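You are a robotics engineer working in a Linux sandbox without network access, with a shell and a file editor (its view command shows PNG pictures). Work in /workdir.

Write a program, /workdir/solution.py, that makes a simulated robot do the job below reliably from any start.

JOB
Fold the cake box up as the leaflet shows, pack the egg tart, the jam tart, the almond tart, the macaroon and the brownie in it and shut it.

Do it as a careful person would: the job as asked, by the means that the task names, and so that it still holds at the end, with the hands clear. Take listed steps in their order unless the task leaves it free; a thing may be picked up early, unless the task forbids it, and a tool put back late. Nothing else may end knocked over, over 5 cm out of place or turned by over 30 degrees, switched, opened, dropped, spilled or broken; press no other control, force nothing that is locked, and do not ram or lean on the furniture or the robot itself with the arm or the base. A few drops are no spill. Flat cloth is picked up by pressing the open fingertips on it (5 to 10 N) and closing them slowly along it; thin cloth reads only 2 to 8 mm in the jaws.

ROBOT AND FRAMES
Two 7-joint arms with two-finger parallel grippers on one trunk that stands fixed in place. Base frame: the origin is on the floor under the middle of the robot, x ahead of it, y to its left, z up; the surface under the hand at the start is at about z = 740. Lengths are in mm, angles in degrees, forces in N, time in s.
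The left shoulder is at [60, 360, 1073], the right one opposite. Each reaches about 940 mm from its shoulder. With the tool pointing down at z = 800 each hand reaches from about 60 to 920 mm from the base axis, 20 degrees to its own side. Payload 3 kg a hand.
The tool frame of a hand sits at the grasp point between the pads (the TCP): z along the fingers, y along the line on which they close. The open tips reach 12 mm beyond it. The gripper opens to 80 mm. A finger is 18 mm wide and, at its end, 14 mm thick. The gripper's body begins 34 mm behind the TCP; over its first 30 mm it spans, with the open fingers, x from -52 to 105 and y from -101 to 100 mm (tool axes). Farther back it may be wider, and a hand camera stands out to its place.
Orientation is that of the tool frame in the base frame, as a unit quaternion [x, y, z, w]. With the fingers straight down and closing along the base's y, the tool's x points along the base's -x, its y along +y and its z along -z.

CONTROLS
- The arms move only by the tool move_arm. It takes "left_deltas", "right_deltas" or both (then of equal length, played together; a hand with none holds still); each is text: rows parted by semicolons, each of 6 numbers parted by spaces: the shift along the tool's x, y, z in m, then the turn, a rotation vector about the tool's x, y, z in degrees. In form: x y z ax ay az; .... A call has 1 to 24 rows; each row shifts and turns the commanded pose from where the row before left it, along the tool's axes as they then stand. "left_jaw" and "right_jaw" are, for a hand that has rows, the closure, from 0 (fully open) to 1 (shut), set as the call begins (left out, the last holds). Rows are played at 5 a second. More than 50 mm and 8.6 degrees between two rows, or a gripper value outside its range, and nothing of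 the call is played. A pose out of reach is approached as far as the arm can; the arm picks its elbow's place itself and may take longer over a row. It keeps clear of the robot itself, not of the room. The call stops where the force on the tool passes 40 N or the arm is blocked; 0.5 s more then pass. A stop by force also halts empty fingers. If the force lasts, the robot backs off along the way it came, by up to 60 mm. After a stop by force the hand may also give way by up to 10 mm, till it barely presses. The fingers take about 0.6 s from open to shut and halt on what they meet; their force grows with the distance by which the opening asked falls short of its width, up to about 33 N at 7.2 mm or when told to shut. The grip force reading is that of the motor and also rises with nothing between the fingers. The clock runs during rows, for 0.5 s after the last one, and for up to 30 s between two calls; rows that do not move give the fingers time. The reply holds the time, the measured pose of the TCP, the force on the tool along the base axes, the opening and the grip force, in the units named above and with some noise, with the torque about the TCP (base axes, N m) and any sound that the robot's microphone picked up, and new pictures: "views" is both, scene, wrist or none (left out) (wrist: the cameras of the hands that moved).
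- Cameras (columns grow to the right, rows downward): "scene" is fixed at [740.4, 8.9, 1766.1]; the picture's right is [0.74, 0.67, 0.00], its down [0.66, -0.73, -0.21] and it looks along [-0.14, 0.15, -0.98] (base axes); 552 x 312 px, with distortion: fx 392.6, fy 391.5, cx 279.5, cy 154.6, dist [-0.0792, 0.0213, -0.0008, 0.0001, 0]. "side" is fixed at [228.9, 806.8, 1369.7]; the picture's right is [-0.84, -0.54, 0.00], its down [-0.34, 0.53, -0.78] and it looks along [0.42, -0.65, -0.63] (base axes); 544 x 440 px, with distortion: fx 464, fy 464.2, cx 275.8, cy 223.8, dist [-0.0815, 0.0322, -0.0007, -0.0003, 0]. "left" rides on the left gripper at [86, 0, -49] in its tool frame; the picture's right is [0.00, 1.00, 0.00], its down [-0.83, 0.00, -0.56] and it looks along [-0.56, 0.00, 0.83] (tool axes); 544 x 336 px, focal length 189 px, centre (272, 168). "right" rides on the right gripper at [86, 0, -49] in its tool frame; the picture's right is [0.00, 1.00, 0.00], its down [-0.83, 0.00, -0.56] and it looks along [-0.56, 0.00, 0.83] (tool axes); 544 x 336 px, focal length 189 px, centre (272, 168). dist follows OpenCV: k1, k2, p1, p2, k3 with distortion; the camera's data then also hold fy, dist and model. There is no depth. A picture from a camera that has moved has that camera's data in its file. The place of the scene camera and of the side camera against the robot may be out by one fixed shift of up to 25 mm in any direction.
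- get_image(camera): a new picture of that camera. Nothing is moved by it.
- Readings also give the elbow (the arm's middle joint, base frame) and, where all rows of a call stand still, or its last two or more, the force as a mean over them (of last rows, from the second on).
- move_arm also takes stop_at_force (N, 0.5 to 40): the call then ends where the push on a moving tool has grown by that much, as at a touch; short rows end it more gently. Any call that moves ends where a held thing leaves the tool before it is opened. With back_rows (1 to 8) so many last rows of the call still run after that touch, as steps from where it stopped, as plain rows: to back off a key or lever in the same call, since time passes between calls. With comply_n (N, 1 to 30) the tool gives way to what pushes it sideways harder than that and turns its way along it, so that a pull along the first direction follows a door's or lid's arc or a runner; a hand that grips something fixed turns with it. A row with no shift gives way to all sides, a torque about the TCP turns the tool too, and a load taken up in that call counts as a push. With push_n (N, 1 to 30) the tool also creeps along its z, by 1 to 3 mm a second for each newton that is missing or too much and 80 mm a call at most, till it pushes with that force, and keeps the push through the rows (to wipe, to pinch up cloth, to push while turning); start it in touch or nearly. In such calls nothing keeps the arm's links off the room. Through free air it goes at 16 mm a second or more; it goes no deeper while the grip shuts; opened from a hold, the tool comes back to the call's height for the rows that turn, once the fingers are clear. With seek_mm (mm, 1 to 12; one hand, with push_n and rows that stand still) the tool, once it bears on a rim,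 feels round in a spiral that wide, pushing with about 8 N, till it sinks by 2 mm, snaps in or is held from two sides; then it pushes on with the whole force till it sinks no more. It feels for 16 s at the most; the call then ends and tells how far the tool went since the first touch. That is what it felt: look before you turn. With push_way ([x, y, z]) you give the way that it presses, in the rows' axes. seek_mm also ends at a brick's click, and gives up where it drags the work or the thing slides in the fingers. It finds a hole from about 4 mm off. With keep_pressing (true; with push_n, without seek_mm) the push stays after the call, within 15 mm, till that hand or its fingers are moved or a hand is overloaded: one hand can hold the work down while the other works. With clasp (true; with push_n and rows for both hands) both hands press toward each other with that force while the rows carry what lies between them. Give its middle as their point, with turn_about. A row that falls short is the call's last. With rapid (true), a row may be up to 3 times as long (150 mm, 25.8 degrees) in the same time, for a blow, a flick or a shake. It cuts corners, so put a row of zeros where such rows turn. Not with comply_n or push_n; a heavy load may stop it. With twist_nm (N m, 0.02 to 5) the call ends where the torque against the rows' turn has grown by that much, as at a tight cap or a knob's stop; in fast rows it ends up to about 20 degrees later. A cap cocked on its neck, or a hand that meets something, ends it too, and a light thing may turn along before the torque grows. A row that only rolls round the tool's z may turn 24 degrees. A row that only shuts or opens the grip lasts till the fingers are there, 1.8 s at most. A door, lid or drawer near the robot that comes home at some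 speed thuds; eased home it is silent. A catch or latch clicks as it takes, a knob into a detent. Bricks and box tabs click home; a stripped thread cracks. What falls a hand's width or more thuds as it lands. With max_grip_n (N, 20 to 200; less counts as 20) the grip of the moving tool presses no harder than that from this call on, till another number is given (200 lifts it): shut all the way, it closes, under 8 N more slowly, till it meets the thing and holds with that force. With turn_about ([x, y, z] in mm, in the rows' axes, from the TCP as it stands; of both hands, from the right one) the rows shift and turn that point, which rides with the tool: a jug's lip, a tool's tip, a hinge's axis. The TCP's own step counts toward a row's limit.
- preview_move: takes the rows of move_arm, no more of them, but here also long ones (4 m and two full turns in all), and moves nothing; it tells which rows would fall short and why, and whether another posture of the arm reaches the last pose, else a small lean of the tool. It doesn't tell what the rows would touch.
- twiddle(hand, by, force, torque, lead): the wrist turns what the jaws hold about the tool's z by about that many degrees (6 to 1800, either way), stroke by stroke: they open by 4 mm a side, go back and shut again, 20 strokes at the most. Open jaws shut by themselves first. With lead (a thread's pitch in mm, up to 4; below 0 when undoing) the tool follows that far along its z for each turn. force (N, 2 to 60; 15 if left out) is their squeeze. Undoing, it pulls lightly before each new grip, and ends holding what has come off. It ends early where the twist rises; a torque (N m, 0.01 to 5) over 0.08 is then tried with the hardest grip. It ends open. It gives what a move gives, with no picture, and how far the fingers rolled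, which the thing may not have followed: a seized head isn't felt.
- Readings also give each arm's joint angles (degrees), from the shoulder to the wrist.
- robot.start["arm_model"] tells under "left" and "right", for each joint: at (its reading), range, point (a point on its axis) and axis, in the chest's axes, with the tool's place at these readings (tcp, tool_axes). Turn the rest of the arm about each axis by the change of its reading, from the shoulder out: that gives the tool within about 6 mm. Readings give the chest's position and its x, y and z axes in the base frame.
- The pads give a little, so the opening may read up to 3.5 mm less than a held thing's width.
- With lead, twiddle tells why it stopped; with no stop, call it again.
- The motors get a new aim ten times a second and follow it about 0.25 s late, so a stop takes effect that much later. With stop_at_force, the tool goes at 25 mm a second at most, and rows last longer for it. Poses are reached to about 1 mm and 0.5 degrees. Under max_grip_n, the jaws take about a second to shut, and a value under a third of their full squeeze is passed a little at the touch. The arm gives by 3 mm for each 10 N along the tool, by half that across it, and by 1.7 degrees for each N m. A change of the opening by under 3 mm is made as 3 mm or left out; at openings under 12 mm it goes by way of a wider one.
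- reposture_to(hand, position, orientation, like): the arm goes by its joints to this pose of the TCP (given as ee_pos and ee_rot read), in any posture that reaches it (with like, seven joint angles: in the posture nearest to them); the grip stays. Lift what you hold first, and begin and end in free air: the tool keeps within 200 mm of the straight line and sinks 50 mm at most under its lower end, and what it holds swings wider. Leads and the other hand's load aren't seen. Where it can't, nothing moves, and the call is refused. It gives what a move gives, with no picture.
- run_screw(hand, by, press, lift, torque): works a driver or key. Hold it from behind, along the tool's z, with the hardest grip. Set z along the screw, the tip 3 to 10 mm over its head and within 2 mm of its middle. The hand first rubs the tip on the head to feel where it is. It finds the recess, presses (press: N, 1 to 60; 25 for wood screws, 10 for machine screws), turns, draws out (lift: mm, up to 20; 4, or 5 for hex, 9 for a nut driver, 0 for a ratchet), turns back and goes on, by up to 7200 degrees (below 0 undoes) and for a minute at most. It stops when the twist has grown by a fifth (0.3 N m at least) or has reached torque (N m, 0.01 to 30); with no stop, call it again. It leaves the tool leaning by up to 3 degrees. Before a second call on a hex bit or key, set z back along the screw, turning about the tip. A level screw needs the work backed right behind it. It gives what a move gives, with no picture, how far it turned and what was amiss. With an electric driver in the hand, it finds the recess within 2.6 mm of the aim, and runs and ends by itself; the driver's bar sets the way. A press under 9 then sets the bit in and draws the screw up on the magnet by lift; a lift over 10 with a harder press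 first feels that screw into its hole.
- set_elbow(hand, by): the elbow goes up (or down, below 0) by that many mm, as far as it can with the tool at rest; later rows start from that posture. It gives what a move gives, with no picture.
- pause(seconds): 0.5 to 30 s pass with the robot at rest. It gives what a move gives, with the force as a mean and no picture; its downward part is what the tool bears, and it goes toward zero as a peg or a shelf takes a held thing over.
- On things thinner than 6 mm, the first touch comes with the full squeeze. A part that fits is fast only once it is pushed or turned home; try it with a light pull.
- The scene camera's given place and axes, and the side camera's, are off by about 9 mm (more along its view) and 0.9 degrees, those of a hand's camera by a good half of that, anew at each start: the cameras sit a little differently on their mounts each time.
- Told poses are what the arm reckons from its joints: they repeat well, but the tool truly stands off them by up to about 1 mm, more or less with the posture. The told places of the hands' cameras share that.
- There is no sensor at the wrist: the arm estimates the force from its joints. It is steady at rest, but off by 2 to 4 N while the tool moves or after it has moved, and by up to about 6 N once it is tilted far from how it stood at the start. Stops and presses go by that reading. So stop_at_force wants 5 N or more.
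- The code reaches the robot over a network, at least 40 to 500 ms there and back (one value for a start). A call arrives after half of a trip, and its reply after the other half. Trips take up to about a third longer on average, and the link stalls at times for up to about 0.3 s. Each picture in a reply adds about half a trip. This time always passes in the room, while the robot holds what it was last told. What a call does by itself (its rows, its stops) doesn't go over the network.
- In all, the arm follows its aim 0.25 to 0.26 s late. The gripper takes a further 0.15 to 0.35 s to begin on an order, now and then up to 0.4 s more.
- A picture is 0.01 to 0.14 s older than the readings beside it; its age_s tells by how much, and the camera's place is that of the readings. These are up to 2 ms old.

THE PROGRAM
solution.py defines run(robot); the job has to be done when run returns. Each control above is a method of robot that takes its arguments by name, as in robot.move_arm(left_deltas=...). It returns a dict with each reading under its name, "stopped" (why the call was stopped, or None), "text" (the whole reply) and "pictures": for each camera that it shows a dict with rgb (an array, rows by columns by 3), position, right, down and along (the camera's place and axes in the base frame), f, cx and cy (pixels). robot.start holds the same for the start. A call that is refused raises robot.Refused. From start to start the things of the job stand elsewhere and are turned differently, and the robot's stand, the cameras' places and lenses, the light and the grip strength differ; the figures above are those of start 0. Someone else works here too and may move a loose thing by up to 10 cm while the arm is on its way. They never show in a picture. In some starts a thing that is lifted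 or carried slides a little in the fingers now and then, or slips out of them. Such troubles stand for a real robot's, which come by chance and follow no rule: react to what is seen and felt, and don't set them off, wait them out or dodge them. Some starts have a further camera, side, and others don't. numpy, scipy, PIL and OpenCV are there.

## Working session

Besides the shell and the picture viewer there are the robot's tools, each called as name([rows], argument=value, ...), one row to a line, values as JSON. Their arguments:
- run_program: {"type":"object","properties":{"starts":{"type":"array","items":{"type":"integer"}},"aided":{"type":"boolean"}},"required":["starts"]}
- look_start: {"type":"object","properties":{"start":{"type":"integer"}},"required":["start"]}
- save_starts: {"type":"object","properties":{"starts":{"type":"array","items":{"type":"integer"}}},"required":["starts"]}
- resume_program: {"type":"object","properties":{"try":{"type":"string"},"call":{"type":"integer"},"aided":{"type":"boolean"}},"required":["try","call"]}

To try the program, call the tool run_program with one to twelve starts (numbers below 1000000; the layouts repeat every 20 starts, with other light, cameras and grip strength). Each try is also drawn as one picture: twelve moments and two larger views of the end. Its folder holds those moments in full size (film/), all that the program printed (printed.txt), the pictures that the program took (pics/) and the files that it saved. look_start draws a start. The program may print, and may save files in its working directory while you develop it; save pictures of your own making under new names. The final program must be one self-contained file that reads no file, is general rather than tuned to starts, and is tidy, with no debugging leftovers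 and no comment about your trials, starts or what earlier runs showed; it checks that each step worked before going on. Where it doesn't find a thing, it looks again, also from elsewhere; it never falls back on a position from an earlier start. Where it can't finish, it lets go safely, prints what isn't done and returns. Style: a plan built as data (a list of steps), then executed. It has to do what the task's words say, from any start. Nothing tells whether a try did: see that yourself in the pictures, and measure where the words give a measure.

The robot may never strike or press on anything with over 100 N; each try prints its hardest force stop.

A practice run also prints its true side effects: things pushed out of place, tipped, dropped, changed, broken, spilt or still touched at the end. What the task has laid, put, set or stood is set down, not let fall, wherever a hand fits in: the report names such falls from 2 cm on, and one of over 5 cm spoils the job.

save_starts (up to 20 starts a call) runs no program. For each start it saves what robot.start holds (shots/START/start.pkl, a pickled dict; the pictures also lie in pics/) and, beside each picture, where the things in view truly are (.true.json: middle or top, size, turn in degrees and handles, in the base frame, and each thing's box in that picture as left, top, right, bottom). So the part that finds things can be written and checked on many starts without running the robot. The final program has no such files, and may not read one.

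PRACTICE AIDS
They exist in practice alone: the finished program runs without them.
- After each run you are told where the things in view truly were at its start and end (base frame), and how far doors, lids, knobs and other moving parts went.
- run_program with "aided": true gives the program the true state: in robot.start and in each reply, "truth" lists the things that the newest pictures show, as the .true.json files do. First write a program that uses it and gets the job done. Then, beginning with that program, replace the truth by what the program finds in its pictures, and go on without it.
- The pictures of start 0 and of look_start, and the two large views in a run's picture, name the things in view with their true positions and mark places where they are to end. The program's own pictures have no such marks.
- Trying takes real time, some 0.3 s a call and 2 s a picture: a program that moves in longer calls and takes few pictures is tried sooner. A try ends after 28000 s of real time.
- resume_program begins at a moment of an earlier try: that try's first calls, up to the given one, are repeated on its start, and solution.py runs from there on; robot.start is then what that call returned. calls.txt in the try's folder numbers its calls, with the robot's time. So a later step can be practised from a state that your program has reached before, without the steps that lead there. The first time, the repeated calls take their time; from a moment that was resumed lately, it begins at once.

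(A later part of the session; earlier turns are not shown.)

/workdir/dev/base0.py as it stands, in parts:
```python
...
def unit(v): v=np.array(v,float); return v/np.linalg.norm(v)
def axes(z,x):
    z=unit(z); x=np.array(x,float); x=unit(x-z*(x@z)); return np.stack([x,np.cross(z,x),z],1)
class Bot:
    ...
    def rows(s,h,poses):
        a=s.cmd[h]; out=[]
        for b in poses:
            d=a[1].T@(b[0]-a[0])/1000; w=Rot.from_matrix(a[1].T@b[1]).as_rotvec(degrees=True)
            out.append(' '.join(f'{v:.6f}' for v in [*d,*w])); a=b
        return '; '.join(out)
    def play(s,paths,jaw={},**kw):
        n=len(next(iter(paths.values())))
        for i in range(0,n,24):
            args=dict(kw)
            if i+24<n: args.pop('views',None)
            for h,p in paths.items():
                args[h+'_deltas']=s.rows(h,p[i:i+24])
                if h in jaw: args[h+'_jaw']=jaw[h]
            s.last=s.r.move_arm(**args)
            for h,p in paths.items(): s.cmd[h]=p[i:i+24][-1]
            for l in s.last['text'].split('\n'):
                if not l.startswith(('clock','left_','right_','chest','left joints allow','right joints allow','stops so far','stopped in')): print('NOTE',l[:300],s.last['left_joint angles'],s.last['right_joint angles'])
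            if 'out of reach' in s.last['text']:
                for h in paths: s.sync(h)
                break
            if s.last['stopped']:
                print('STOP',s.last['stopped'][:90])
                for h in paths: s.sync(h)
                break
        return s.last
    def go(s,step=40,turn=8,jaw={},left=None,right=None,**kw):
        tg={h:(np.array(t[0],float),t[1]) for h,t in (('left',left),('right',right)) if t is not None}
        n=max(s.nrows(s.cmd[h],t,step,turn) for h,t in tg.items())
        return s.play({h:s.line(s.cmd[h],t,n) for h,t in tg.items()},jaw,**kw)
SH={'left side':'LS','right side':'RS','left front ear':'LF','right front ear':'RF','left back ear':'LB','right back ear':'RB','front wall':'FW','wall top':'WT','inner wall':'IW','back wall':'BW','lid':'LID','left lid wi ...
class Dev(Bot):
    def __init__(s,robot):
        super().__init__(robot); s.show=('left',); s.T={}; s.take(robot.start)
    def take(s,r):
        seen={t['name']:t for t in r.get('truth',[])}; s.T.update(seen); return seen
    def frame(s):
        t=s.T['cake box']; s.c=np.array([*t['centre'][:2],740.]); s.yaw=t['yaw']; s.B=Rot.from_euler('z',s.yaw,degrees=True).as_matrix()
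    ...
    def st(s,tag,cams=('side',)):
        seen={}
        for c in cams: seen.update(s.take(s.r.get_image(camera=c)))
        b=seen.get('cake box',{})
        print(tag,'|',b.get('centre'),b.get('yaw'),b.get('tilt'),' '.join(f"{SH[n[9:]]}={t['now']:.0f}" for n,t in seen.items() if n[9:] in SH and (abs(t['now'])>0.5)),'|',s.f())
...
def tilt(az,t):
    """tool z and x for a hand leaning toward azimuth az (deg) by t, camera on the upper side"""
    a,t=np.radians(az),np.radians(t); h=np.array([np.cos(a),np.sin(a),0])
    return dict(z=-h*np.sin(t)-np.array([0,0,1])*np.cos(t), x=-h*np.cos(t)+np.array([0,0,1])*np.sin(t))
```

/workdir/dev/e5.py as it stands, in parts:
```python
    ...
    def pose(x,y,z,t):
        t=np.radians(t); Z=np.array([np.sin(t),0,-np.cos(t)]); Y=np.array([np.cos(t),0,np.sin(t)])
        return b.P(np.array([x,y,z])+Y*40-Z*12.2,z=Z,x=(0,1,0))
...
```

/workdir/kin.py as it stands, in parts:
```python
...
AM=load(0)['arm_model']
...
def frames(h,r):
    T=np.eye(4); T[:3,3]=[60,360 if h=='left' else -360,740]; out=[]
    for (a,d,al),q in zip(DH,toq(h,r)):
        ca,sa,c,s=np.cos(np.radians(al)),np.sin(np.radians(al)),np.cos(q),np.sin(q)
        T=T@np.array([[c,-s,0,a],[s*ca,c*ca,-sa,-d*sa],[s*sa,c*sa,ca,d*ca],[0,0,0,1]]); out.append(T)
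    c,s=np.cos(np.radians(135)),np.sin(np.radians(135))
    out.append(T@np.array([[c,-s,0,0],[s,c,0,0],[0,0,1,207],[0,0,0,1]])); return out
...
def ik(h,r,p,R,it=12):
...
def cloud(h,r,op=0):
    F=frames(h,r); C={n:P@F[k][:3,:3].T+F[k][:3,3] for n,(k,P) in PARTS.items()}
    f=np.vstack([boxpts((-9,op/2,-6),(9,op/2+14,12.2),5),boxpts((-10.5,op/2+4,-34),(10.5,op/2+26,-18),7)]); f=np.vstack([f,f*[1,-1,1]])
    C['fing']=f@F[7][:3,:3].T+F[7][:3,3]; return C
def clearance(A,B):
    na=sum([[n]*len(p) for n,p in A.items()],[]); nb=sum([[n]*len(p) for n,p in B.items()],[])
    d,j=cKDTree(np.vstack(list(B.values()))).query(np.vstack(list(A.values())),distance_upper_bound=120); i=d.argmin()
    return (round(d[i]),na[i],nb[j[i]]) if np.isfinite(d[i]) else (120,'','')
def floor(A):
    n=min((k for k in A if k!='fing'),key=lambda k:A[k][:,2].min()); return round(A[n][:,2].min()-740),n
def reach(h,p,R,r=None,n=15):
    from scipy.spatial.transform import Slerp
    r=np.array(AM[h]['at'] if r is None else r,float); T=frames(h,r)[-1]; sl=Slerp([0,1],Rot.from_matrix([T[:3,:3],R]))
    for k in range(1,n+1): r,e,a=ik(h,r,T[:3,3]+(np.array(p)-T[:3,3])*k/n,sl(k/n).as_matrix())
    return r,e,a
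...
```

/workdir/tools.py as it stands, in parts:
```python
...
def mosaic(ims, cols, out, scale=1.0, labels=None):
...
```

```bash
cd /workdir; cat tmp/k.py; tail -5 runs/022_start10/calls.txt | cut -c1-200; cat > dev/lib.py <<'E'
Z=np.array([0,0,1.]); X=np.array([1.,0,0]); Y=np.array([0,1.,0])
def rot(ax,deg): return Rot.from_rotvec(np.radians(deg)*unit(ax)).as_matrix()
def about(pose,pt,ax,deg):
    R=rot(ax,deg); return (pt+R@(pose[0]-pt),R@pose[1])
def jw(w): return float(np.clip(1-w/80,0,1))
def wof(th,lam,d=32,L=48):
    l=np.radians(lam); e=14 if lam>0 else 0; r=np.radians(th-lam); D=d+e
    hc=17.8 if th-lam<90 else 0
    a=L*np.cos(r)-8
    if th-lam>25: a=min((hc+D*np.sin(l))/np.tan(r)+1.5/np.sin(r),a if th-lam<45 else 99)
    return a+D*np.cos(l)-e
STEPS=((0,-20),(15,-12),(30,-2),(45,6),(58,12),(70,16),(80,20),(90,23),(100,26),(110,28),(120,28),(132,28),(144,28),(154,28),(165,28))
class Lib(Dev):
    def W(s,pose): return (s.c+s.B@pose[0],s.B@pose[1])
    def mv(s,left=None,right=None,lw=None,rw=None,**kw):
        jaw={h:jw(w) for h,w in (('left',lw),('right',rw)) if w is not None}
        return s.go(left=None if left is None else s.W(left),right=None if right is None else s.W(right),jaw=jaw,**kw)
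    def path(s,h,poses,w=None,**kw): return s.play({h:[s.W(p) for p in poses]},{} if w is None else {h:jw(w)},**kw)
    def loc(s,h): p,R=s.cmd[h]; return (s.B.T@(p-s.c),s.B.T@R)
    def stt(s,t,c=('side',)): s.st(t+''.join(f" w{s.last[h+'_opening']:.0f}g{s.last[h+'_grasp_force']:.0f}" for h in s.show),c)
def H(hg,u,cam,d,lam,w,z):
    l=np.radians(lam); a=np.sin(l)*u+np.cos(l)*Z; n=np.cos(l)*u-np.sin(l)*Z; e=14 if lam>0 else 0
    return (hg+(d+e)*u+z*Z-(w/2+e)*n+12.2*a,axes(-a,cam))
def HK(c,u,cam,lam,w):
    """outer pad's top corner at c"""
    l=np.radians(lam); a=np.sin(l)*u+np.cos(l)*Z; n=np.cos(l)*u-np.sin(l)*Z
    return (c+w/2*n-5.6*a,axes(-a,cam))
def lean(p,az,t): d=tilt(az,t); return (np.array(p,float),axes(d['z'],d['x']))
def up(pose,dz): return (pose[0]+np.array([0,0,dz]),pose[1])
def back(pose,d): return (pose[0]-pose[1][:,2]*d,pose[1])
E
cat > tmp/k2.py <<'E'
import sys; sys.path.insert(0,'/workdir')
from kin import *
exec(open('/workdir/dev/base0.py').read()); exec(open('/workdir/dev/lib.py').read())
def chk(c,L,R,lo=80,ro=3):
    c=np.array([*c,740.]); out=[]
    rl,el,al=reach('left',c+L[0],L[1]); rr,er,ar=reach('right',c+R[0],R[1])
    A,B=cloud('left',rl,lo),cloud('right',rr,ro)
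    print(c[:2],'err',round(el),round(er),clearance(A,B),floor(A),floor(B),rl.round(),rr.round())
if __name__=='__main__':
  for c in ((470,250),(590,90),(600,300),(470,100)):
    piv=np.array([-96.5,0,0])
    for tau,t2 in((30,14),(15,8)):
        R=about(lean((-86.5,-45,36),-90,30),piv,-Y,tau)
        L=HK(about((np.array([128.,55,0]),np.eye(3)),piv,-Y,t2)[0],-X,Y,-20,80)
        chk(c,L,R)
E
python3 tmp/k2.py
```

```text
import sys; sys.path.insert(0,'/workdir')
from kin import *
exec(open('dev/base0.py').read())
def P(p,z=(0,0,-1),x=(-1,0,0)): return c+p,axes(z,x)
def t(tag,L,R,op=(0,0),rl=None):
    a,e,_=reach('left',*L,r=rl); b,e2,_=reach('right',*R); A=cloud('left',a,op[0]);B=cloud('right',b,op[1])
    print(tag,round(e),round(e2),clearance(A,B),floor(A),floor(B),a,b)
def lean(az,t,x=(-1,0,0)): return dict(z=tilt(az,t)['z'],x=x)
for c in (np.array([595,91,740.]),np.array([480,250,740.])):
  for az,tl in ((180,0),(180,15),(-110,20)):
    for lx,rx,lz in ((143,-130,30),(143,-55,20),(80,-80,50)):
        t((az,tl,lx,rx),P((lx,0,13)),P((rx,0,lz),**lean(az,tl)))
42 46.4 s get_image
43 48.7 s move_arm
44 49.0 s get_image
45 52.4 s move_arm
46 52.8 s get_image
[470. 250.] err 0 0 (86, 'hand', 'hand') (60, 'hand') (2, 'hand') [ -4.  27.   9. 123.  -3.  50. -82.] [ 59.  48.  12. 119.  37. -33. 107.]
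[470. 250.] err 0 0 (75, 'hand', 'hand') (37, 'hand') (29, 'hand') [ -4.  31.  10. 121.  -4.  48. -81.] [ 40.  48.  31. 114.  55. -21.  83.]
[590.  90.] err 0 0 (86, 'hand', 'hand') (60, 'hand') (2, 'hand') [  6.  50.  15.  83.  -6.  67. -69.] [ 52.  36.  -7. 115. 161.  13. -29.]
[590.  90.] err 0 0 (75, 'hand', 'hand') (37, 'hand') (29, 'hand') [  6.  53.  15.  81.  -7.  66. -69.] [ -5.  58.  58. 120.  65. -27.  40.]
[600. 300.] err 0 0 (86, 'hand', 'hand') (60, 'hand') (2, 'hand') [ -7.  45.   9.  91.  -7.  65. -86.] [ 57.  58.   7.  91.  53. -16.  84.]
[600. 300.] err 0 0 (75, 'hand', 'hand') (37, 'hand') (29, 'hand') [ -7.  48.   9.  88.  -7.  64. -85.] [ 52.  54.   7.  92.  36.   1. 104.]
[470. 100.] err 0 0 (86, 'hand', 'hand') (60, 'hand') (2, 'hand') [  5.  32.  16. 115.  -2.  52. -68.] [104.  39. -42. 131. 163.  21.  -3.]
[470. 100.] err 0 0 (75, 'hand', 'hand') (37, 'hand') (29, 'hand') [  5.  36.  16. 114.  -3.  51. -68.] [ 47.  30.   8. 124. 152.   7. -13.]
```

```bash
cd /workdir; cat > dev/e13.py <<'E'
def run(robot):
    b=Lib(robot); b.stt('0'); b.frame()
    b.mv(left=HK(np.array([200,60,150.]),-X,Y,0,80),lw=80)
    b.show=('right',)
    P=lean((-88,-20,36),-90,30)
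    b.mv(right=up(P,120),rw=40); b.mv(right=back(P,40)); b.mv(right=P,step=10)
    b.mv(right=P,rw=0); b.path('right',[P]*4); b.stt('pinch')
    P=(P[0]+(-20,0,0),P[1])
    b.mv(right=up(P,3),step=5); b.stt('moved')
    b.mv(right=up(P,30),step=8); b.stt('up30',('side','scene'))
    for t in (10,20):
        b.mv(right=about(up(P,30),P[0]*(1,1,0)+30*Z,-Y,t),step=8,turn=3); b.stt(f't{t}')
        print({k[9:]:v['centre'] for k,v in b.T.items() if k[9:] in('right side','left side','lid flap','inner wall','right lid wing','left lid wing')})
E
cat dev/base0.py dev/lib.py dev/e13.py > solution.py
```

```text
(no output)
```

resume_program(try="022_start10", call=46, aided=true)

```text
start 10: the program crashed; ended at 53 s after 1 calls; force stops 0; side effects: none; picture: runs/023_start10/film.png
truly, at the start (base frame, mm): cake box middle [660.0, 58.0, 741.0], turned 0.0 degrees; egg tart middle [615.0, -188.0, 761.0], turned -90.0 degrees; cake box inside top [660.0, 60.0, 743.0], turned 0.0 degrees; jam tart middle [615.0, -272.0, 761.0], turned -86.0 degrees; almond tart middle [700.0, -188.0, 761.0], turned -82.0 degrees; macaroon middle [700.0, -272.0, 762.0], turned -78.0 degrees; brownie middle [785.0, -230.0, 761.0], turned -74.0 degrees; brown pastry board middle [700.0, -230.0, 745.0], turned -90.0 degrees; cake box back wall middle [661.0, 174.0, 741.0], turned to -0.0 degrees (shut 90.0, open 0.0); cake box left back ear middle [551.0, 175.0, 741.0], turned to 0.0 degrees (shut 90.0, open 0.0); cake box lid middle [662.0, 285.0, 741.0], turned to 0.0 degrees (shut 90.0, open 0.0); cake box right back ear middle [772.0, 173.0, 741.0], turned to 0.0 degrees (shut 90.0, open 0.0); cake box left lid wing middle [561.0, 289.0, 741.0], turned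 to 0.0 degrees (shut 90.0, open 0.0); red napkin middle [668.0, -627.0, 768.0], its own corners [[647.0, -597.0, 741.0], [666.0, -751.0, 741.0], [764.0, -563.0, 767.0], [682.0, -478.0, 749.0]], 21% lying open; cake box left side middle [550.0, 59.0, 741.0], turned to 0.0 degrees (shut 90.0, open 0.0); cake box right lid wing middle [763.0, 287.0, 741.0], turned to 0.0 degrees (shut 90.0, open 0.0)
truly, at the end (base frame, mm): cake box middle [606.0, 90.0, 742.0], turned 0.0 degrees; egg tart middle [615.0, -188.0, 761.0], turned -90.0 degrees; cake box inside top [606.0, 91.0, 743.0], turned 0.0 degrees; jam tart middle [615.0, -272.0, 761.0], turned -86.0 degrees; almond tart middle [700.0, -188.0, 761.0], turned -82.0 degrees; macaroon middle [700.0, -272.0, 762.0], turned -78.0 degrees; brownie middle [785.0, -230.0, 761.0], turned -74.0 degrees; cake box left side middle [517.0, 90.0, 765.0], turned to 82.9 degrees (shut 90.0, open 0.0); cake box left back ear middle [513.0, 205.0, 765.0], turned to -9.5 degrees (shut 90.0, open 0.0); cake box left front ear middle [512.0, -27.0, 765.0], turned to -9.4 degrees (shut 90.0, open 0.0); cake box back wall middle [607.0, 205.0, 742.0], turned to 0.0 degrees (shut 90.0, open 0.0); cake box front wall middle [606.0, -26.0, 742.0], turned to 0.0 degrees (shut 90.0, open 0.0); cake box wall top middle [606.0, -54.0, 742.0], turned to 0.0 degrees (shut 90.0, open 0.0); cake box inner wall middle [606.0, -81.0, 742.0], turned to -0.0 degrees (shut 90.0, open 0.0); cake box right side middle [717.0, 89.0, 742.0], turned to 0.0 degrees (shut 90.0, open 0.0); cake box right back ear middle [717.0, 204.0, 742.0], turned to 0.0 degrees (shut 90.0, open 0.0)
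truly, parts that move: cake box back wall turns from 90 (shut) to 0 (open) degrees: -0 at the start, -0 to -0 on the way, 0 at the end; cake box left back ear turns from 90 (shut) to 0 (open) degrees: 0 at the start, -24.9 to 0.1 on the way, -9.5 at the end; cake box lid turns from 90 (shut) to 0 (open) degrees: 0 at the start, 0 to 0 on the way, -0 at the end; cake box right back ear turns from 90 (shut) to 0 (open) degrees: 0 at the start, 0 to 0 on the way, 0 at the end; cake box left lid wing turns from 90 (shut) to 0 (open) degrees: 0 at the start, 0 to 0 on the way, 0 at the end; cake box left side turns from 90 (shut) to 0 (open) degrees: 0 at the start, 0 to 145.3 on the way, 82.9 at the end; cake box right lid wing turns from 90 (shut) to 0 (open) degrees: 0 at the start, 0 to 0 on the way, 0 at the end; cake box right side turns from 90 (shut) to 0 (open) degrees: 0 at the start, 0 to 0 on the way, 0 at the end
Traceback (most recent call last):
  File "solution.py", line 101, in run
    b=Lib(robot); b.stt('0'); b.frame()
                  ~~~~~^^^^^
  File "solution.py", line 89, in stt
    def stt(s,t,c=('side',)): s.st(t+''.join(f" w{s.last[h+'_opening']:.0f}g{s.last[h+'_grasp_force']:.0f}" for h in s.show),c)
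                              ~~~~^^^^^^^^^^^^^^^^^^^^^^^^^^^^^^^^^^^^^^^^^^^^^^^^^^^^^^^^^^^^^^^^^^^^^^^^^^^^^^^^^^^^^^^^^^^^^
  File "solution.py", line 60, in st
    print(tag,'|',b.get('centre'),b.get('yaw'),b.get('tilt'),' '.join(f"{SH[n[9:]]}={t['now']:.0f}" for n,t in seen.items() if n[9:] in SH and (abs(t['now'])>0.5)),'|',s.f())
                                                                                                                                                                        ~~~^^
  File "solution.py", line 64, in f
    p,R=s.meas(h); o+=f" e{s.B.T@(p-s.cmd[h][0])}{s.B.T@Rot.from_matrix(R@s.cmd[h][1].T).as_rotvec(degrees=True)}"; o+=f" {h[0]}{s.B.T@(p-s.c)} F{s.B.T@np.array(s.last[h+'_contact_force'])}"
                           ^^^
AttributeError: 'Lib' object has no attribute 'B'
```

```bash
cd /workdir; python3 - <<'E'
s=open('dev/base0.py').read()
s=s.replace("s.T={}; s.take(robot.start)","s.T={}; s.take(robot.start); s.take(robot.get_image(camera='side')); s.frame()")
open('dev/base0.py','w').write(s)
E
cat > mock.py <<'E'
"""dry run: python3 mock.py x y [yaw]  - integrates rows, checks reach and arm-arm clearance"""
import sys,runpy,numpy as np,io,contextlib
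from scipy.spatial.transform import Rotation as Rot
import kin
from tools import load
class M:
    class Refused(Exception): pass
    def __init__(s,x,y,yaw):
        s.q={h:np.array(kin.AM[h]['at'],float) for h in('left','right')}; s.T={h:kin.frames(h,s.q[h])[-1] for h in s.q}; s.op={'left':80,'right':80}
        s.truth=[dict(name='cake box',centre=[x,y,741],yaw=yaw,tilt=0)]+[dict(name='cake box '+n,now=0,centre=[0,0,0]) for n in 'left side,right side,left front ear,right front ear,left back ear,right back ear,front wall,wall top,inner wall,back wall,lid,left lid wing,right lid wing,lid flap'.split(',')]
        s.truth+=[dict(name=n,centre=[x+a,y-b,761],yaw=-90) for n,a,b in(('egg tart',-45,250),('jam tart',-45,334),('almond tart',40,250),('macaroon',40,334),('brownie',125,290))]
        s.n=0; s.start=s.rep(); s.log=[]
    def rep(s):
        d=dict(stopped=None,text='',clock=0,truth=s.truth,pictures={})
        for h in s.q:
            d.update({h+'_ee_pos':s.T[h][:3,3].copy(),h+'_ee_rot':Rot.from_matrix(s.T[h][:3,:3]).as_quat(),h+'_contact_force':np.zeros(3),h+'_torque':np.zeros(3),h+'_opening':s.op[h],h+'_grasp_force':0,h+'_joint angles':s.q[h].round()})
        return d
    def get_image(s,**k): return s.rep()
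    def pause(s,**k): return s.rep()
    def move_arm(s,**k):
        s.n+=1; rows={h:np.array([[float(v) for v in r.split()] for r in k[h+'_deltas'].split(';')]) for h in s.q if h+'_deltas' in k}
        for h in rows:
            if h+'_jaw' in k: s.op[h]=80*(1-k[h+'_jaw'])
        n=len(next(iter(rows.values()))); worst=(999,); err=0
        for i in range(n):
            for h,r in rows.items():
                assert np.linalg.norm(r[i,:3])<=.05 and np.linalg.norm(r[i,3:])<=8.6,r[i]
                D=np.eye(4); D[:3,3]=r[i,:3]*1000; D[:3,:3]=Rot.from_rotvec(r[i,3:],degrees=True).as_matrix(); s.T[h]=s.T[h]@D
                s.q[h],e,a=kin.ik(h,s.q[h],s.T[h][:3,3],s.T[h][:3,:3]); err=max(err,e,a)
            if i%4==3 or i==n-1:
                C={h:kin.cloud(h,s.q[h],s.op[h]) for h in s.q}; worst=min(worst,kin.clearance(C['left'],C['right']))
        lim=min(min((s.q[h]-kin.LO).min(),(kin.HI-s.q[h]).min()) for h in rows); fl=min(kin.floor(C[h]) for h in rows)
        if worst[0]<25 or err>1.5 or lim<4 or fl[0]<6: print('MOCK call',s.n,list(rows),'clear',worst,'err',round(err),'lim',round(lim),'floor',fl,[s.q[h].round() for h in rows],file=sys.stderr)
        return s.rep()
a=[float(v) for v in sys.argv[1:]]+[0]
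m=M(*a[:3])
with contextlib.redirect_stdout(io.StringIO()): runpy.run_path('solution.py')['run'](m)
print('mock ok',m.n,'calls')
E
cat > mk <<'E'
#!/bin/bash
cd /workdir; cat dev/base0.py dev/lib.py dev/$1.py > solution.py; python3 mock.py ${2:-590} ${3:-90} 2>&1 | tail -${4:-12}
E
chmod +x mk; ./mk e13
```

```text
MOCK call 10 ['right'] clear (120, 'hand', 'hand') err 0 lim 2 floor (47, 'hand') [array([  1.,  52.,  55., 127.,  51., -31.,  59.])]
mock ok 10 calls
```

resume_program(try="022_start10", call=46, aided=true)

```text
start 10: the program ran to its end; ended at 75 s after 18 calls; force stops 0; side effects: tart box left side is still touched; picture: runs/024_start10/film.png
truly, at the start (base frame, mm): cake box middle [660.0, 58.0, 741.0], turned 0.0 degrees; egg tart middle [615.0, -188.0, 761.0], turned -90.0 degrees; cake box inside top [660.0, 60.0, 743.0], turned 0.0 degrees; jam tart middle [615.0, -272.0, 761.0], turned -86.0 degrees; almond tart middle [700.0, -188.0, 761.0], turned -82.0 degrees; macaroon middle [700.0, -272.0, 762.0], turned -78.0 degrees; brownie middle [785.0, -230.0, 761.0], turned -74.0 degrees; brown pastry board middle [700.0, -230.0, 745.0], turned -90.0 degrees; cake box back wall middle [661.0, 174.0, 741.0], turned to -0.0 degrees (shut 90.0, open 0.0); cake box left back ear middle [551.0, 175.0, 741.0], turned to 0.0 degrees (shut 90.0, open 0.0); cake box lid middle [662.0, 285.0, 741.0], turned to 0.0 degrees (shut 90.0, open 0.0); cake box right back ear middle [772.0, 173.0, 741.0], turned to 0.0 degrees (shut 90.0, open 0.0); cake box left lid wing middle [561.0, 289.0, 741.0], turned to 0.0 degrees (shut 90.0, open 0.0); red napkin middle [668.0, -627.0, 768.0], its own corners [[647.0, -597.0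, 741.0], [666.0, -751.0, 741.0], [764.0, -563.0, 767.0], [682.0, -478.0, 749.0]], 21% lying open; cake box left side middle [550.0, 59.0, 741.0], turned to 0.0 degrees (shut 90.0, open 0.0); cake box right lid wing middle [763.0, 287.0, 741.0], turned to 0.0 degrees (shut 90.0, open 0.0)
truly, at the end (base frame, mm): cake box middle [583.0, 91.0, 760.0], turned 0.0 degrees; egg tart middle [615.0, -188.0, 761.0], turned -90.0 degrees; cake box inside top [584.0, 92.0, 761.0], turned 0.0 degrees; jam tart middle [615.0, -272.0, 761.0], turned -86.0 degrees; almond tart middle [700.0, -188.0, 761.0], turned -82.0 degrees; macaroon middle [700.0, -272.0, 762.0], turned -78.0 degrees; brownie middle [785.0, -230.0, 761.0], turned -74.0 degrees; cake box left side middle [490.0, 90.0, 794.0], turned to 62.7 degrees (shut 90.0, open 0.0); cake box left front ear middle [485.0, -27.0, 792.0], turned to -9.4 degrees (shut 90.0, open 0.0); cake box left back ear middle [485.0, 205.0, 793.0], turned to -9.4 degrees (shut 90.0, open 0.0); cake box front wall middle [584.0, -25.0, 759.0], turned to 0.1 degrees (shut 90.0, open 0.0); cake box wall top middle [584.0, -53.0, 759.0], turned to 0.0 degrees (shut 90.0, open 0.0); cake box right back ear middle [693.0, 206.0, 745.0], turned to 0.0 degrees (shut 90.0, open 0.0); cake box right side middle [693.0, 91.0, 745.0], turned to 0.1 degrees (shut 90.0, open 0.0); cake box back wall middle [583.0, 206.0, 760.0], turned to -0.8 degrees (shut 90.0, open 0.0); cake box inner wall middle [584.0, -80.0, 759.0], turned to -0.0 degrees (shut 90.0, open 0.0)
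truly, parts that move: cake box back wall turns from 90 (shut) to 0 (open) degrees: -0 at the start, -0.8 to -0 on the way, -0.8 at the end; cake box left back ear turns from 90 (shut) to 0 (open) degrees: 0 at the start, -9.5 to 0 on the way, -9.4 at the end; cake box lid turns from 90 (shut) to 0 (open) degrees: 0 at the start, 0 to 0 on the way, -0 at the end; cake box right back ear turns from 90 (shut) to 0 (open) degrees: 0 at the start, 0 to 0 on the way, 0 at the end; cake box left lid wing turns from 90 (shut) to 0 (open) degrees: 0 at the start, 0 to 0 on the way, 0 at the end; cake box left side turns from 90 (shut) to 0 (open) degrees: 0 at the start, 0 to 90.1 on the way, 62.7 at the end; cake box right lid wing turns from 90 (shut) to 0 (open) degrees: 0 at the start, 0 to 0 on the way, 0 at the end; cake box left front ear turns from 90 (shut) to 0 (open) degrees: -9.4 at the start, -9.4 to -9.4 on the way, -9.4 at the end
0 w50g0 | [606.0, 90.0, 742.0] 0.0 0 LS=83 LB=-10 LF=-9 |  e[0. 0. 0.][0. 0. 0.] l[-79.    1.5  82.7] F[ 0.2  0.4 -2. ]
pinch w3g44 | [604.0, 90.0, 742.0] 0.0 0 LS=90 LF=-9 LB=-9 |  e[-0.5 -0.2  0.4][-0.2  0.3  0.2] r[-88.5 -20.2  36.4] F[0.5 2.8 1.8]
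moved w3g44 | [585.0, 90.0, 743.0] 0.0 1 LS=89 LF=-9 LB=-9 |  e[ 0.  -0.4 -0.1][-0.2  0.3  0.2] r[-108.   -20.4   38.9] F[ 1.3  1.7 -0.9]
up30 w3g44 | [584.0, 90.0, 760.0] 0.0 8 LS=82 LF=-9 LB=-9 BW=-1 |  e[-0.1 -0.1  0.2][-0.2  0.3  0.2] r[-108.1  -20.1   66.2] F[ 0.9  1.7 -0.8]
t10 w3g44 | [584.0, 91.0, 760.0] 0.0 8 LS=72 LF=-9 LB=-9 BW=-1 |  e[0.2 0.  0.2][0.1 0.2 0.1] r[-114.1  -20.    65.7] F[ 0.8  1.8 -0.5]
{'left side': [494.0, 90.0, 795.0], 'inner wall': [584.0, -79.0, 759.0], 'right side': [693.0, 91.0, 745.0]}
t20 w3g44 | [583.0, 91.0, 760.0] 0.0 8 LS=63 LF=-9 LB=-9 BW=-1 |  e[-0.2  0.1  0.3][0.2 0.2 0. ] r[-120.5  -19.9   64.1] F[-1.  -0.6 -0.7]
{'left side': [490.0, 90.0, 794.0], 'inner wall': [584.0, -80.0, 759.0], 'right side': [693.0, 91.0, 745.0]}
```

```bash
cd /workdir; ls runs/024_start10/pics | grep png; tail -3 runs/024_start10/calls.txt; python3 -c "
from tools import *
import glob
f=sorted(glob.glob('runs/024_start10/pics/*side.png'))
mosaic([cv2.imread(f[-4]),cv2.imread(f[-1])],2,'tmp/a.png',1.5)"
```

```text
056_side.png
057_side.png
058_side.png
067_side.png
069_side.png
071_side.png
072_scene.png
074_side.png
076_side.png
62 72.6 s get_image
63 74.4 s move_arm
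64 74.8 s get_image
```

View /workdir/tmp/a.png

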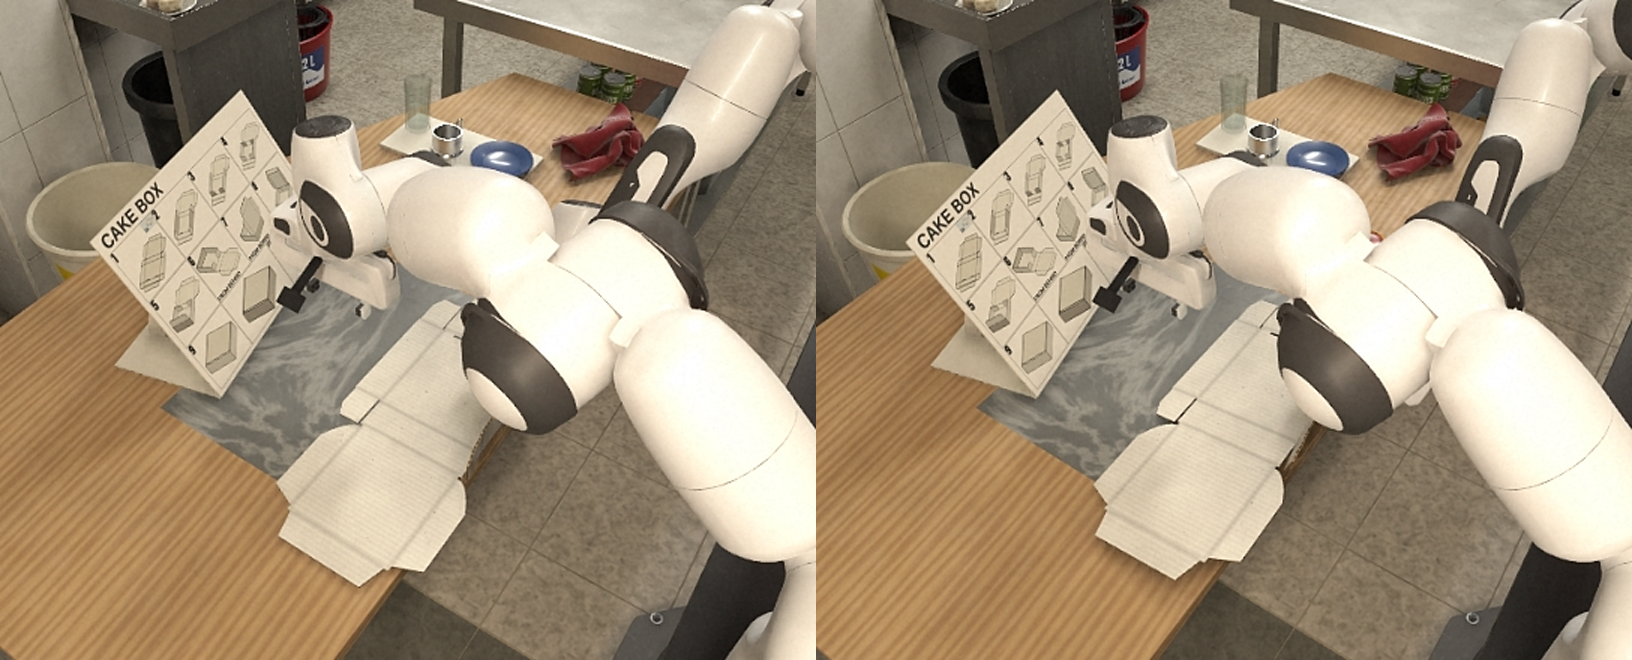

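```bash
cd /workdir; cat > dev/e14.py <<'E'
def run(robot):
    b=Lib(robot); b.show=('right',); b.stt('0')
    P=b.loc('right')
    def rep(t):
        b.stt(t,('side','scene')); r=robot.pause(seconds=1.5); print('   ',r['right_contact_force'],r['right_torque'],{SH[k[9:]]:v['centre'][2] for k,v in b.T.items() if k[9:] in('right side','lid flap','inner wall','right lid wing')})
    rep('0')
    for z in (30,60,90,130,170,90,0):
        b.mv(right=up(P,z),step=8); rep(f'up{z}')
    Q=lean((-85,-20,38),-90,30); b.mv(right=Q,step=8,turn=4); rep('down'); b.mv(right=Q,rw=40); b.mv(right=back(Q,60)); rep('free')
E
./mk e14
```

```text
mock ok 12 calls
```

resume_program(try="024_start10", call=64, aided=true)

```text
start 10: the program ran to its end; ended at 127 s after 42 calls; force stops 0; side effects: none; picture: runs/025_start10/film.png
truly, at the start (base frame, mm): cake box middle [660.0, 58.0, 741.0], turned 0.0 degrees; egg tart middle [615.0, -188.0, 761.0], turned -90.0 degrees; cake box inside top [660.0, 60.0, 743.0], turned 0.0 degrees; jam tart middle [615.0, -272.0, 761.0], turned -86.0 degrees; almond tart middle [700.0, -188.0, 761.0], turned -82.0 degrees; macaroon middle [700.0, -272.0, 762.0], turned -78.0 degrees; brownie middle [785.0, -230.0, 761.0], turned -74.0 degrees; brown pastry board middle [700.0, -230.0, 745.0], turned -90.0 degrees; cake box back wall middle [661.0, 174.0, 741.0], turned to -0.0 degrees (shut 90.0, open 0.0); cake box left back ear middle [551.0, 175.0, 741.0], turned to 0.0 degrees (shut 90.0, open 0.0); cake box lid middle [662.0, 285.0, 741.0], turned to 0.0 degrees (shut 90.0, open 0.0); cake box right back ear middle [772.0, 173.0, 741.0], turned to 0.0 degrees (shut 90.0, open 0.0); cake box left lid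 wing middle [561.0, 289.0, 741.0], turned to 0.0 degrees (shut 90.0, open 0.0); red napkin middle [668.0, -627.0, 768.0], its own corners [[647.0, -597.0, 741.0], [666.0, -751.0, 741.0], [764.0, -563.0, 767.0], [682.0, -478.0, 749.0]], 21% lying open; cake box left side middle [550.0, 59.0, 741.0], turned to 0.0 degrees (shut 90.0, open 0.0); cake box right lid wing middle [763.0, 287.0, 741.0], turned to 0.0 degrees (shut 90.0, open 0.0)
truly, at the end (base frame, mm): cake box middle [586.0, 91.0, 742.0], turned 0.0 degrees; egg tart middle [615.0, -188.0, 761.0], turned -90.0 degrees; cake box inside top [586.0, 93.0, 743.0], turned 0.0 degrees; jam tart middle [615.0, -272.0, 761.0], turned -86.0 degrees; almond tart middle [700.0, -188.0, 761.0], turned -82.0 degrees; macaroon middle [700.0, -272.0, 762.0], turned -78.0 degrees; brownie middle [785.0, -230.0, 761.0], turned -74.0 degrees; cake box left side middle [496.0, 91.0, 765.0], turned to 82.9 degrees (shut 90.0, open 0.0); cake box left front ear middle [491.0, -26.0, 765.0], turned to -9.4 degrees (shut 90.0, open 0.0); cake box front wall middle [585.0, -25.0, 742.0], turned to 0.1 degrees (shut 90.0, open 0.0); cake box wall top middle [585.0, -52.0, 742.0], turned to -0.0 degrees (shut 90.0, open 0.0); cake box right back ear middle [696.0, 206.0, 742.0], turned to 0.3 degrees (shut 90.0, open 0.0); cake box right side middle [696.0, 91.0, 742.0], turned to 0.1 degrees (shut 90.0, open 0.0); cake box inner wall middle [585.0, -79.0, 742.0], turned to -0.0 degrees (shut 90.0, open 0.0); cake box left back ear middle [492.0, 206.0, 765.0], turned to -9.4 degrees (shut 90.0, open 0.0); cake box back wall middle [586.0, 207.0, 742.0], turned to -0.0 degrees (shut 90.0, open 0.0)
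truly, parts that move: cake box back wall turns from 90 (shut) to 0 (open) degrees: -0 at the start, -1.8 to 0.3 on the way, -0 at the end; cake box left back ear turns from 90 (shut) to 0 (open) degrees: 0 at the start, -9.5 to 0 on the way, -9.4 at the end; cake box lid turns from 90 (shut) to 0 (open) degrees: 0 at the start, 0 to 0 on the way, -0 at the end; cake box right back ear turns from 90 (shut) to 0 (open) degrees: 0 at the start, 0 to 0.3 on the way, 0.3 at the end; cake box left lid wing turns from 90 (shut) to 0 (open) degrees: 0 at the start, 0 to 0 on the way, 0 at the end; cake box left side turns from 90 (shut) to 0 (open) degrees: 0 at the start, 0 to 90.1 on the way, 82.9 at the end; cake box right lid wing turns from 90 (shut) to 0 (open) degrees: 0 at the start, 0 to 0 on the way, 0 at the end; cake box left front ear turns from 90 (shut) to 0 (open) degrees: -9.4 at the start, -9.4 to -9.4 on the way, -9.4 at the end
0 w3g44 | [583.0, 91.0, 760.0] 0.0 8 LS=63 LF=-9 LB=-9 BW=-1 |  e[0. 0. 0.][0. 0. 0.] r[-97.5 -20.9  64.1] F[-1.1 -1.  -1. ]
0 w3g44 | [583.0, 91.0, 760.0] 0.0 8 LS=63 LF=-9 LB=-9 BW=-1 |  e[0. 0. 0.][0. 0. 0.] r[-97.5 -20.9  64.1] F[-1.1 -1.  -1. ]
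    [-0.9, -1.4, -0.8] [0.13, -0.31, 0.15] {'RS': 745.0, 'IW': 759.0}
up30 w3g44 | [581.0, 90.0, 779.0] 0.0 15 LS=55 LF=-9 LB=-9 BW=-1 |  e[-0.6 -0.2  0. ][-0.2 -0.4  0. ] r[-98.1 -21.1  94.1] F[-1.5  1.2 -1.6]
    [-1.7, 1.0, -1.7] [0.02, -0.42, -0.2] {'RS': 750.0, 'IW': 779.0}
up60 w3g44 | [579.0, 90.0, 804.0] 0.0 19 LS=52 LF=-9 LB=-9 BW=-2 |  e[-0.9 -0.2 -0.8][-0.3 -0.3  0.1] r[-98.4 -21.1 123.3] F[ 0.5  0.7 -1. ]
    [0.6, -0.3, -0.6] [-0.01, 0.0, 0.09] {'RS': 768.0, 'IW': 804.0}
up90 w3g44 | [578.0, 90.0, 832.0] 0.0 19 LS=51 LF=-9 LB=-9 BW=-2 |  e[-1.2 -0.2 -1. ][-0.3 -0.3 -0.1] r[-98.7 -21.1 153.1] F[-2.6  0.1 -2.4]
    [-2.3, 0.1, -2.2] [0.02, -0.52, -0.24] {'RS': 795.0, 'IW': 833.0}
up130 w3g44 | [578.0, 90.0, 872.0] 0.0 20 LS=50 LF=-9 LB=-9 BW=-2 |  e[-1.2 -1.3 -0.6][-0.3 -0.3 -0.1] r[-98.7 -22.2 193.5] F[-1.   0.8 -0.9]
    [-0.9, 0.6, -1.0] [-0.01, -0.3, -0.02] {'RS': 834.0, 'IW': 872.0}
up170 w3g44 | [578.0, 90.0, 911.0] 0.0 20 LS=50 LF=-9 LB=-9 BW=-2 |  e[-1.  -0.2 -1. ][-0.3 -0.2 -0. ] r[-98.5 -21.1 233.1] F[-1.1 -2.  -0.5]
    [-1.1, -2.2, -0.6] [0.11, -0.3, 0.04] {'RS': 874.0, 'IW': 912.0}
up90 w3g44 | [578.0, 89.0, 831.0] 0.0 20 LS=50 LF=-9 LB=-9 BW=-2 |  e[-1.1 -0.3 -0.2][-0.2 -0.4  0. ] r[-98.6 -21.2 153.9] F[-2.7 -0.2  0.4]
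    [-2.5, 0.3, -0.1] [-0.06, -0.37, -0.18] {'RS': 792.0, 'IW': 832.0}
up0 w3g44 | [584.0, 90.0, 759.0] 0.0 8 LS=62 LF=-9 LB=-9 |  e[-0.3  0.  -0.2][ 0.  -0.5 -0. ] r[-97.8 -20.9  63.9] F[-0.3  2.6  0.5]
    [-0.3, 2.5, 0.4] [-0.21, -0.25, -0.27] {'RS': 745.0, 'IW': 760.0}
down w3g44 | [586.0, 91.0, 742.0] 0.0 0 LS=89 LF=-9 LB=-9 |  e[0.3 0.3 0.5][ 0.1 -0.4 -0.2] r[-84.7 -19.7  38.5] F[0.6 2.  1. ]
    [0.8, 2.3, 1.9] [-0.14, -0.2, 0.01] {'RS': 742.0, 'IW': 743.0}
free w40g0 | [586.0, 91.0, 742.0] 0.0 0 LS=83 LF=-9 LB=-9 |  e[ 0.1  0.1 -0.4][-0.3 -0.2 -0.1] r[-84.9 -49.9  89.6] F[-1.3  4.3 -0.4]
    [-1.6, 4.4, -0.3] [-0.31, -0.36, -0.16] {'RS': 742.0, 'IW': 742.0}
```

```bash
cd /workdir
cat >> dev/lib.py <<'E'
def hfold(b,h,hg,u,cam,top,first=0,L=48,d=32,log=(90,)):
    done=[]
    for th,lam in STEPS[first:]:
        th=min(th,top); w=wof(th,lam,d,L)
        b.mv(**{h:H(hg,u,cam,d-2,lam+1.5,w,-8),h[0]+'w':w-1},step=2,turn=2)
        if th in log or th==top: b.stt(f'{th}')
        if th==top: break
    b.mv(**{h:H(hg,u,cam,d-2,lam+1.5,w,-1)},step=3)
    for th,lam in ((120,28),(100,26),(72,20)):
        w=wof(th,lam,d,L); b.mv(**{h:H(hg,u,cam,d-2,lam+1.5,w,-1),h[0]+'w':w},step=3,turn=3)
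    b.stt('open')
    b.mv(**{h:up(b.loc(h),12)},step=4); b.mv(**{h:up(b.loc(h),70)},step=20); b.stt('up')
E
cat > dev/e15.py <<'E'
def run(robot):
    b=Lib(robot); b.show=('right',)
    P=lean((-87,-20,36),-90,30)
    b.mv(right=back(P,40)); b.mv(right=P,step=10)
    b.mv(right=P,rw=0); b.path('right',[P]*4)
    b.c[0]=536.5
    b.mv(right=up(P,1),step=8); b.stt('moved')
    piv=np.array([-46.5,0,0]); T=lambda pose,t:about(pose,piv,-Y,t)
    pt=lambda p,t:T((np.array(p,float),np.eye(3)),t)[0]
    b.mv(right=T(P,15),step=3,turn=3); b.stt('tilt')
    b.show=('left',)
    C=pt((128.5,55,0),9); E=HK(C,-X,Y,-28,80)
    b.mv(left=up((E[0]+(25,0,0),E[1]),90),lw=80); b.mv(left=(E[0]+(25,0,0),E[1]),step=15); b.mv(left=E,step=6); b.stt('entered',('side','left'))
    b.mv(right=T(P,8),step=3,turn=3); b.stt('rest')
    b.mv(right=T(P,8),rw=40); b.mv(right=back(T(P,8),50),step=20); b.mv(right=up(lean((-100,-200,150),-90,10),0)); b.stt('released',('side','left'))
    b.mv(left=HK(np.array((126,55,23.)),-X,Y,-10,75),lw=75,step=3,turn=3); b.stt('2')
    hg=np.array((86.5,55,0))
    b.mv(left=H(hg,-X,Y,32,-3,68,6),lw=68,step=2,turn=2); b.stt('3')
    b.mv(left=H(hg,-X,Y,30,3,63,-6),lw=63,step=2,turn=2); b.stt('4')
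    hfold(b,'left',hg,-X,Y,146,3)
E
./mk e15
```

```text
MOCK call 6 ['right'] clear (120, '', '') err 0 lim 3 floor (16, 'hand') [array([  3.,  56.,  52., 128.,  47., -30.,  65.])]
MOCK call 22 ['left'] clear (120, '', '') err 0 lim 20 floor (2, 'hand') [array([ 48.,  42., -28., 129., -21., -13., -38.])]
MOCK call 23 ['left'] clear (117, 'l6', 'cam') err 0 lim 17 floor (-3, 'hand') [array([ 52.,  44., -31., 130., -19., -16., -37.])]
MOCK call 24 ['left'] clear (117, 'l6', 'cam') err 0 lim 16 floor (-4, 'hand') [array([ 53.,  44., -31., 131., -18., -17., -37.])]
MOCK call 25 ['left'] clear (116, 'l6', 'cam') err 0 lim 16 floor (-6, 'hand') [array([ 53.,  44., -31., 131., -18., -17., -37.])]
MOCK call 26 ['left'] clear (115, 'l6', 'cam') err 0 lim 16 floor (-7, 'hand') [array([ 53.,  44., -32., 131., -18., -17., -37.])]
MOCK call 27 ['left'] clear (115, 'l6', 'cam') err 0 lim 15 floor (-7, 'hand') [array([ 54.,  45., -32., 131., -18., -18., -37.])]
MOCK call 28 ['left'] clear (116, 'l6', 'cam') err 0 lim 16 floor (0, 'hand') [array([ 54.,  43., -32., 132., -18., -17., -37.])]
MOCK call 29 ['left'] clear (117, 'l6', 'cam') err 0 lim 17 floor (3, 'hand') [array([ 53.,  43., -32., 131., -19., -16., -37.])]
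mock ok 33 calls
```

resume_program(try="025_start10", call=106, aided=true)

```text
start 10: the program ran to its end; ended at 187 s after 48 calls; force stops 0; side effects: none; picture: runs/026_start10/film.png
truly, at the start (base frame, mm): cake box middle [660.0, 58.0, 741.0], turned 0.0 degrees; egg tart middle [615.0, -188.0, 761.0], turned -90.0 degrees; cake box inside top [660.0, 60.0, 743.0], turned 0.0 degrees; jam tart middle [615.0, -272.0, 761.0], turned -86.0 degrees; almond tart middle [700.0, -188.0, 761.0], turned -82.0 degrees; macaroon middle [700.0, -272.0, 762.0], turned -78.0 degrees; brownie middle [785.0, -230.0, 761.0], turned -74.0 degrees; brown pastry board middle [700.0, -230.0, 745.0], turned -90.0 degrees; cake box back wall middle [661.0, 174.0, 741.0], turned to -0.0 degrees (shut 90.0, open 0.0); cake box left back ear middle [551.0, 175.0, 741.0], turned to 0.0 degrees (shut 90.0, open 0.0); cake box lid middle [662.0, 285.0, 741.0], turned to 0.0 degrees (shut 90.0, open 0.0); cake box right back ear middle [772.0, 173.0, 741.0], turned to 0.0 degrees (shut 90.0, open 0.0); cake box left lid wing middle [561.0, 289.0, 741.0], turned to 0.0 degrees (shut 90.0, open 0.0); red napkin middle [668.0, -627.0, 768.0], its own corners [[647.0, -597.0, 741.0], [666.0, -751.0, 741.0], [764.0, -563.0, 767.0], [682.0, -478.0, 749.0]], 21% lying open; cake box left side middle [550.0, 59.0, 741.0], turned to 0.0 degrees (shut 90.0, open 0.0); cake box right lid wing middle [763.0, 287.0, 741.0], turned to 0.0 degrees (shut 90.0, open 0.0)
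truly, at the end (base frame, mm): cake box middle [531.0, 90.0, 742.0], turned 0.0 degrees; egg tart middle [615.0, -188.0, 761.0], turned -90.0 degrees; cake box inside top [531.0, 92.0, 743.0], turned 0.0 degrees; jam tart middle [615.0, -272.0, 761.0], turned -86.0 degrees; almond tart middle [700.0, -188.0, 761.0], turned -82.0 degrees; macaroon middle [700.0, -272.0, 762.0], turned -78.0 degrees; brownie middle [785.0, -230.0, 761.0], turned -74.0 degrees; cake box right side middle [624.0, 91.0, 765.0], turned to 74.8 degrees (shut 90.0, open 0.0); cake box right back ear middle [623.0, 206.0, 765.0], turned to 0.0 degrees (shut 90.0, open 0.0); cake box back wall middle [530.0, 206.0, 741.0], turned to -0.0 degrees (shut 90.0, open 0.0); cake box left front ear middle [438.0, -28.0, 765.0], turned to -9.3 degrees (shut 90.0, open 0.0); cake box inner wall middle [532.0, -80.0, 742.0], turned to -0.0 degrees (shut 90.0, open 0.0); cake box wall top middle [532.0, -53.0, 742.0], turned to -0.0 degrees (shut 90.0, open 0.0); cake box right front ear middle [625.0, -27.0, 765.0], turned to 0.0 degrees (shut 90.0, open 0.0); cake box front wall middle [532.0, -26.0, 742.0], turned to 0.1 degrees (shut 90.0, open 0.0); cake box left side middle [441.0, 89.0, 765.0], turned to 82.5 degrees (shut 90.0, open 0.0)
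truly, parts that move: cake box back wall turns from 90 (shut) to 0 (open) degrees: -0 at the start, -1.8 to 0.3 on the way, -0 at the end; cake box left back ear turns from 90 (shut) to 0 (open) degrees: 0 at the start, -9.4 to 0 on the way, -9.3 at the end; cake box lid turns from 90 (shut) to 0 (open) degrees: 0 at the start, 0 to 0 on the way, 0 at the end; cake box right back ear turns from 90 (shut) to 0 (open) degrees: 0 at the start, 0 to 0.3 on the way, 0 at the end; cake box left lid wing turns from 90 (shut) to 0 (open) degrees: 0 at the start, 0 to 0 on the way, 0 at the end; cake box left side turns from 90 (shut) to 0 (open) degrees: 0 at the start, 0 to 90.5 on the way, 82.5 at the end; cake box right lid wing turns from 90 (shut) to 0 (open) degrees: 0 at the start, 0 to 0 on the way, 0 at the end; cake box left front ear turns from 90 (shut) to 0 (open) degrees: -9.4 at the start, -9.4 to -9.3 on the way, -9.3 at the end
moved w3g44 | [536.0, 91.0, 742.0] 0.0 0 LS=89 LF=-9 LB=-9 |  e[-0.3  0.3  0. ][-0.  -0.2 -0. ] r[-87.3 -19.7  37. ] F[1.1 0.4 1.3]
tilt w3g44 | [535.0, 91.0, 754.0] 0.0 16 LS=90 LF=-9 LB=-9 |  e[0.1 0.2 1.4][-0.  -0.3  0.1] r[-94.8 -19.8  25.7] F[-0.6  1.2  2.1]
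entered w80g0 | [535.0, 91.0, 754.0] 0.0 16 LS=90 LF=-9 LB=-9 |  e[0.6 0.2 0.2][ 0.1 -0.1 -0. ] l[89.  55.2 41.4] F[ 0.  -1.1 -0.9]
rest w80g0 | [536.0, 91.0, 749.0] 0.0 9 LS=90 LF=-9 LB=-9 |  e[ 0.8 -0.1  0.1][ 0.1 -0.1 -0. ] l[89.2 54.9 41.3] F[ 1.  -0.4 -0.8]
released w80g0 | [534.0, 91.0, 749.0] 0.0 9 LF=-9 |  e[0.4 0.2 0.4][ 0.1 -0.1 -0. ] l[88.8 55.2 41.6] F[ 0.2  0.2 -1.2]
2 w75g0 | [532.0, 91.0, 747.0] 0.0 8 LF=-9 |  e[0.2 0.4 0.8][0.  0.1 0.1] l[88.3 55.4 24.8] F[ 0.1 -1.  -0.4]
3 w68g0 | [534.0, 91.0, 744.0] 0.0 4 RS=16 LF=-9 LS=83 |  e[-0.1 -0.2  2.4][0.1 0.8 0.1] l[89.  54.8 18.8] F[ 0.5 -0.2  2.8]
4 w63g2 | [535.0, 91.0, 741.0] 0.0 0 RS=33 LF=-9 LS=83 |  e[ 0.6 -0.1  7.2][-0.1  1.5  0.2] l[87.9 54.9 15.8] F[-2.4  1.6 15.2]
90 w44g0 | [535.0, 90.0, 741.0] 0.0 0 RS=85 LF=-9 LS=82 LB=-9 |  e[ 1.6 -0.6  8.7][-0.3  0.3 -0.1] l[72.3 54.4 27. ] F[ 2.7  1.4 16. ]
146 w16g0 | [535.0, 90.0, 741.0] 0.0 0 RS=134 LF=-9 LS=82 LB=-9 |  e[ 3.3 -0.5  9.5][-0.4  0.   0.1] l[59.3 54.5 23.2] F[ 6.  -1.2 19.9]
open w57g0 | [530.0, 90.0, 741.0] 0.0 0 RS=75 LF=-9 LS=82 |  e[-1.8 -0.9  3. ][ 0.2  0.5 -0. ] l[75.9 54.1 29. ] F[-4.6 -1.5  7.9]
up w57g0 | [531.0, 90.0, 742.0] 0.0 0 RS=75 LF=-9 LS=82 |  e[-0.4  0.3  0. ][ 0.1 -0.   0.1] l[ 77.3  55.3 108. ] F[-0.3 -2.3  0. ]
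```

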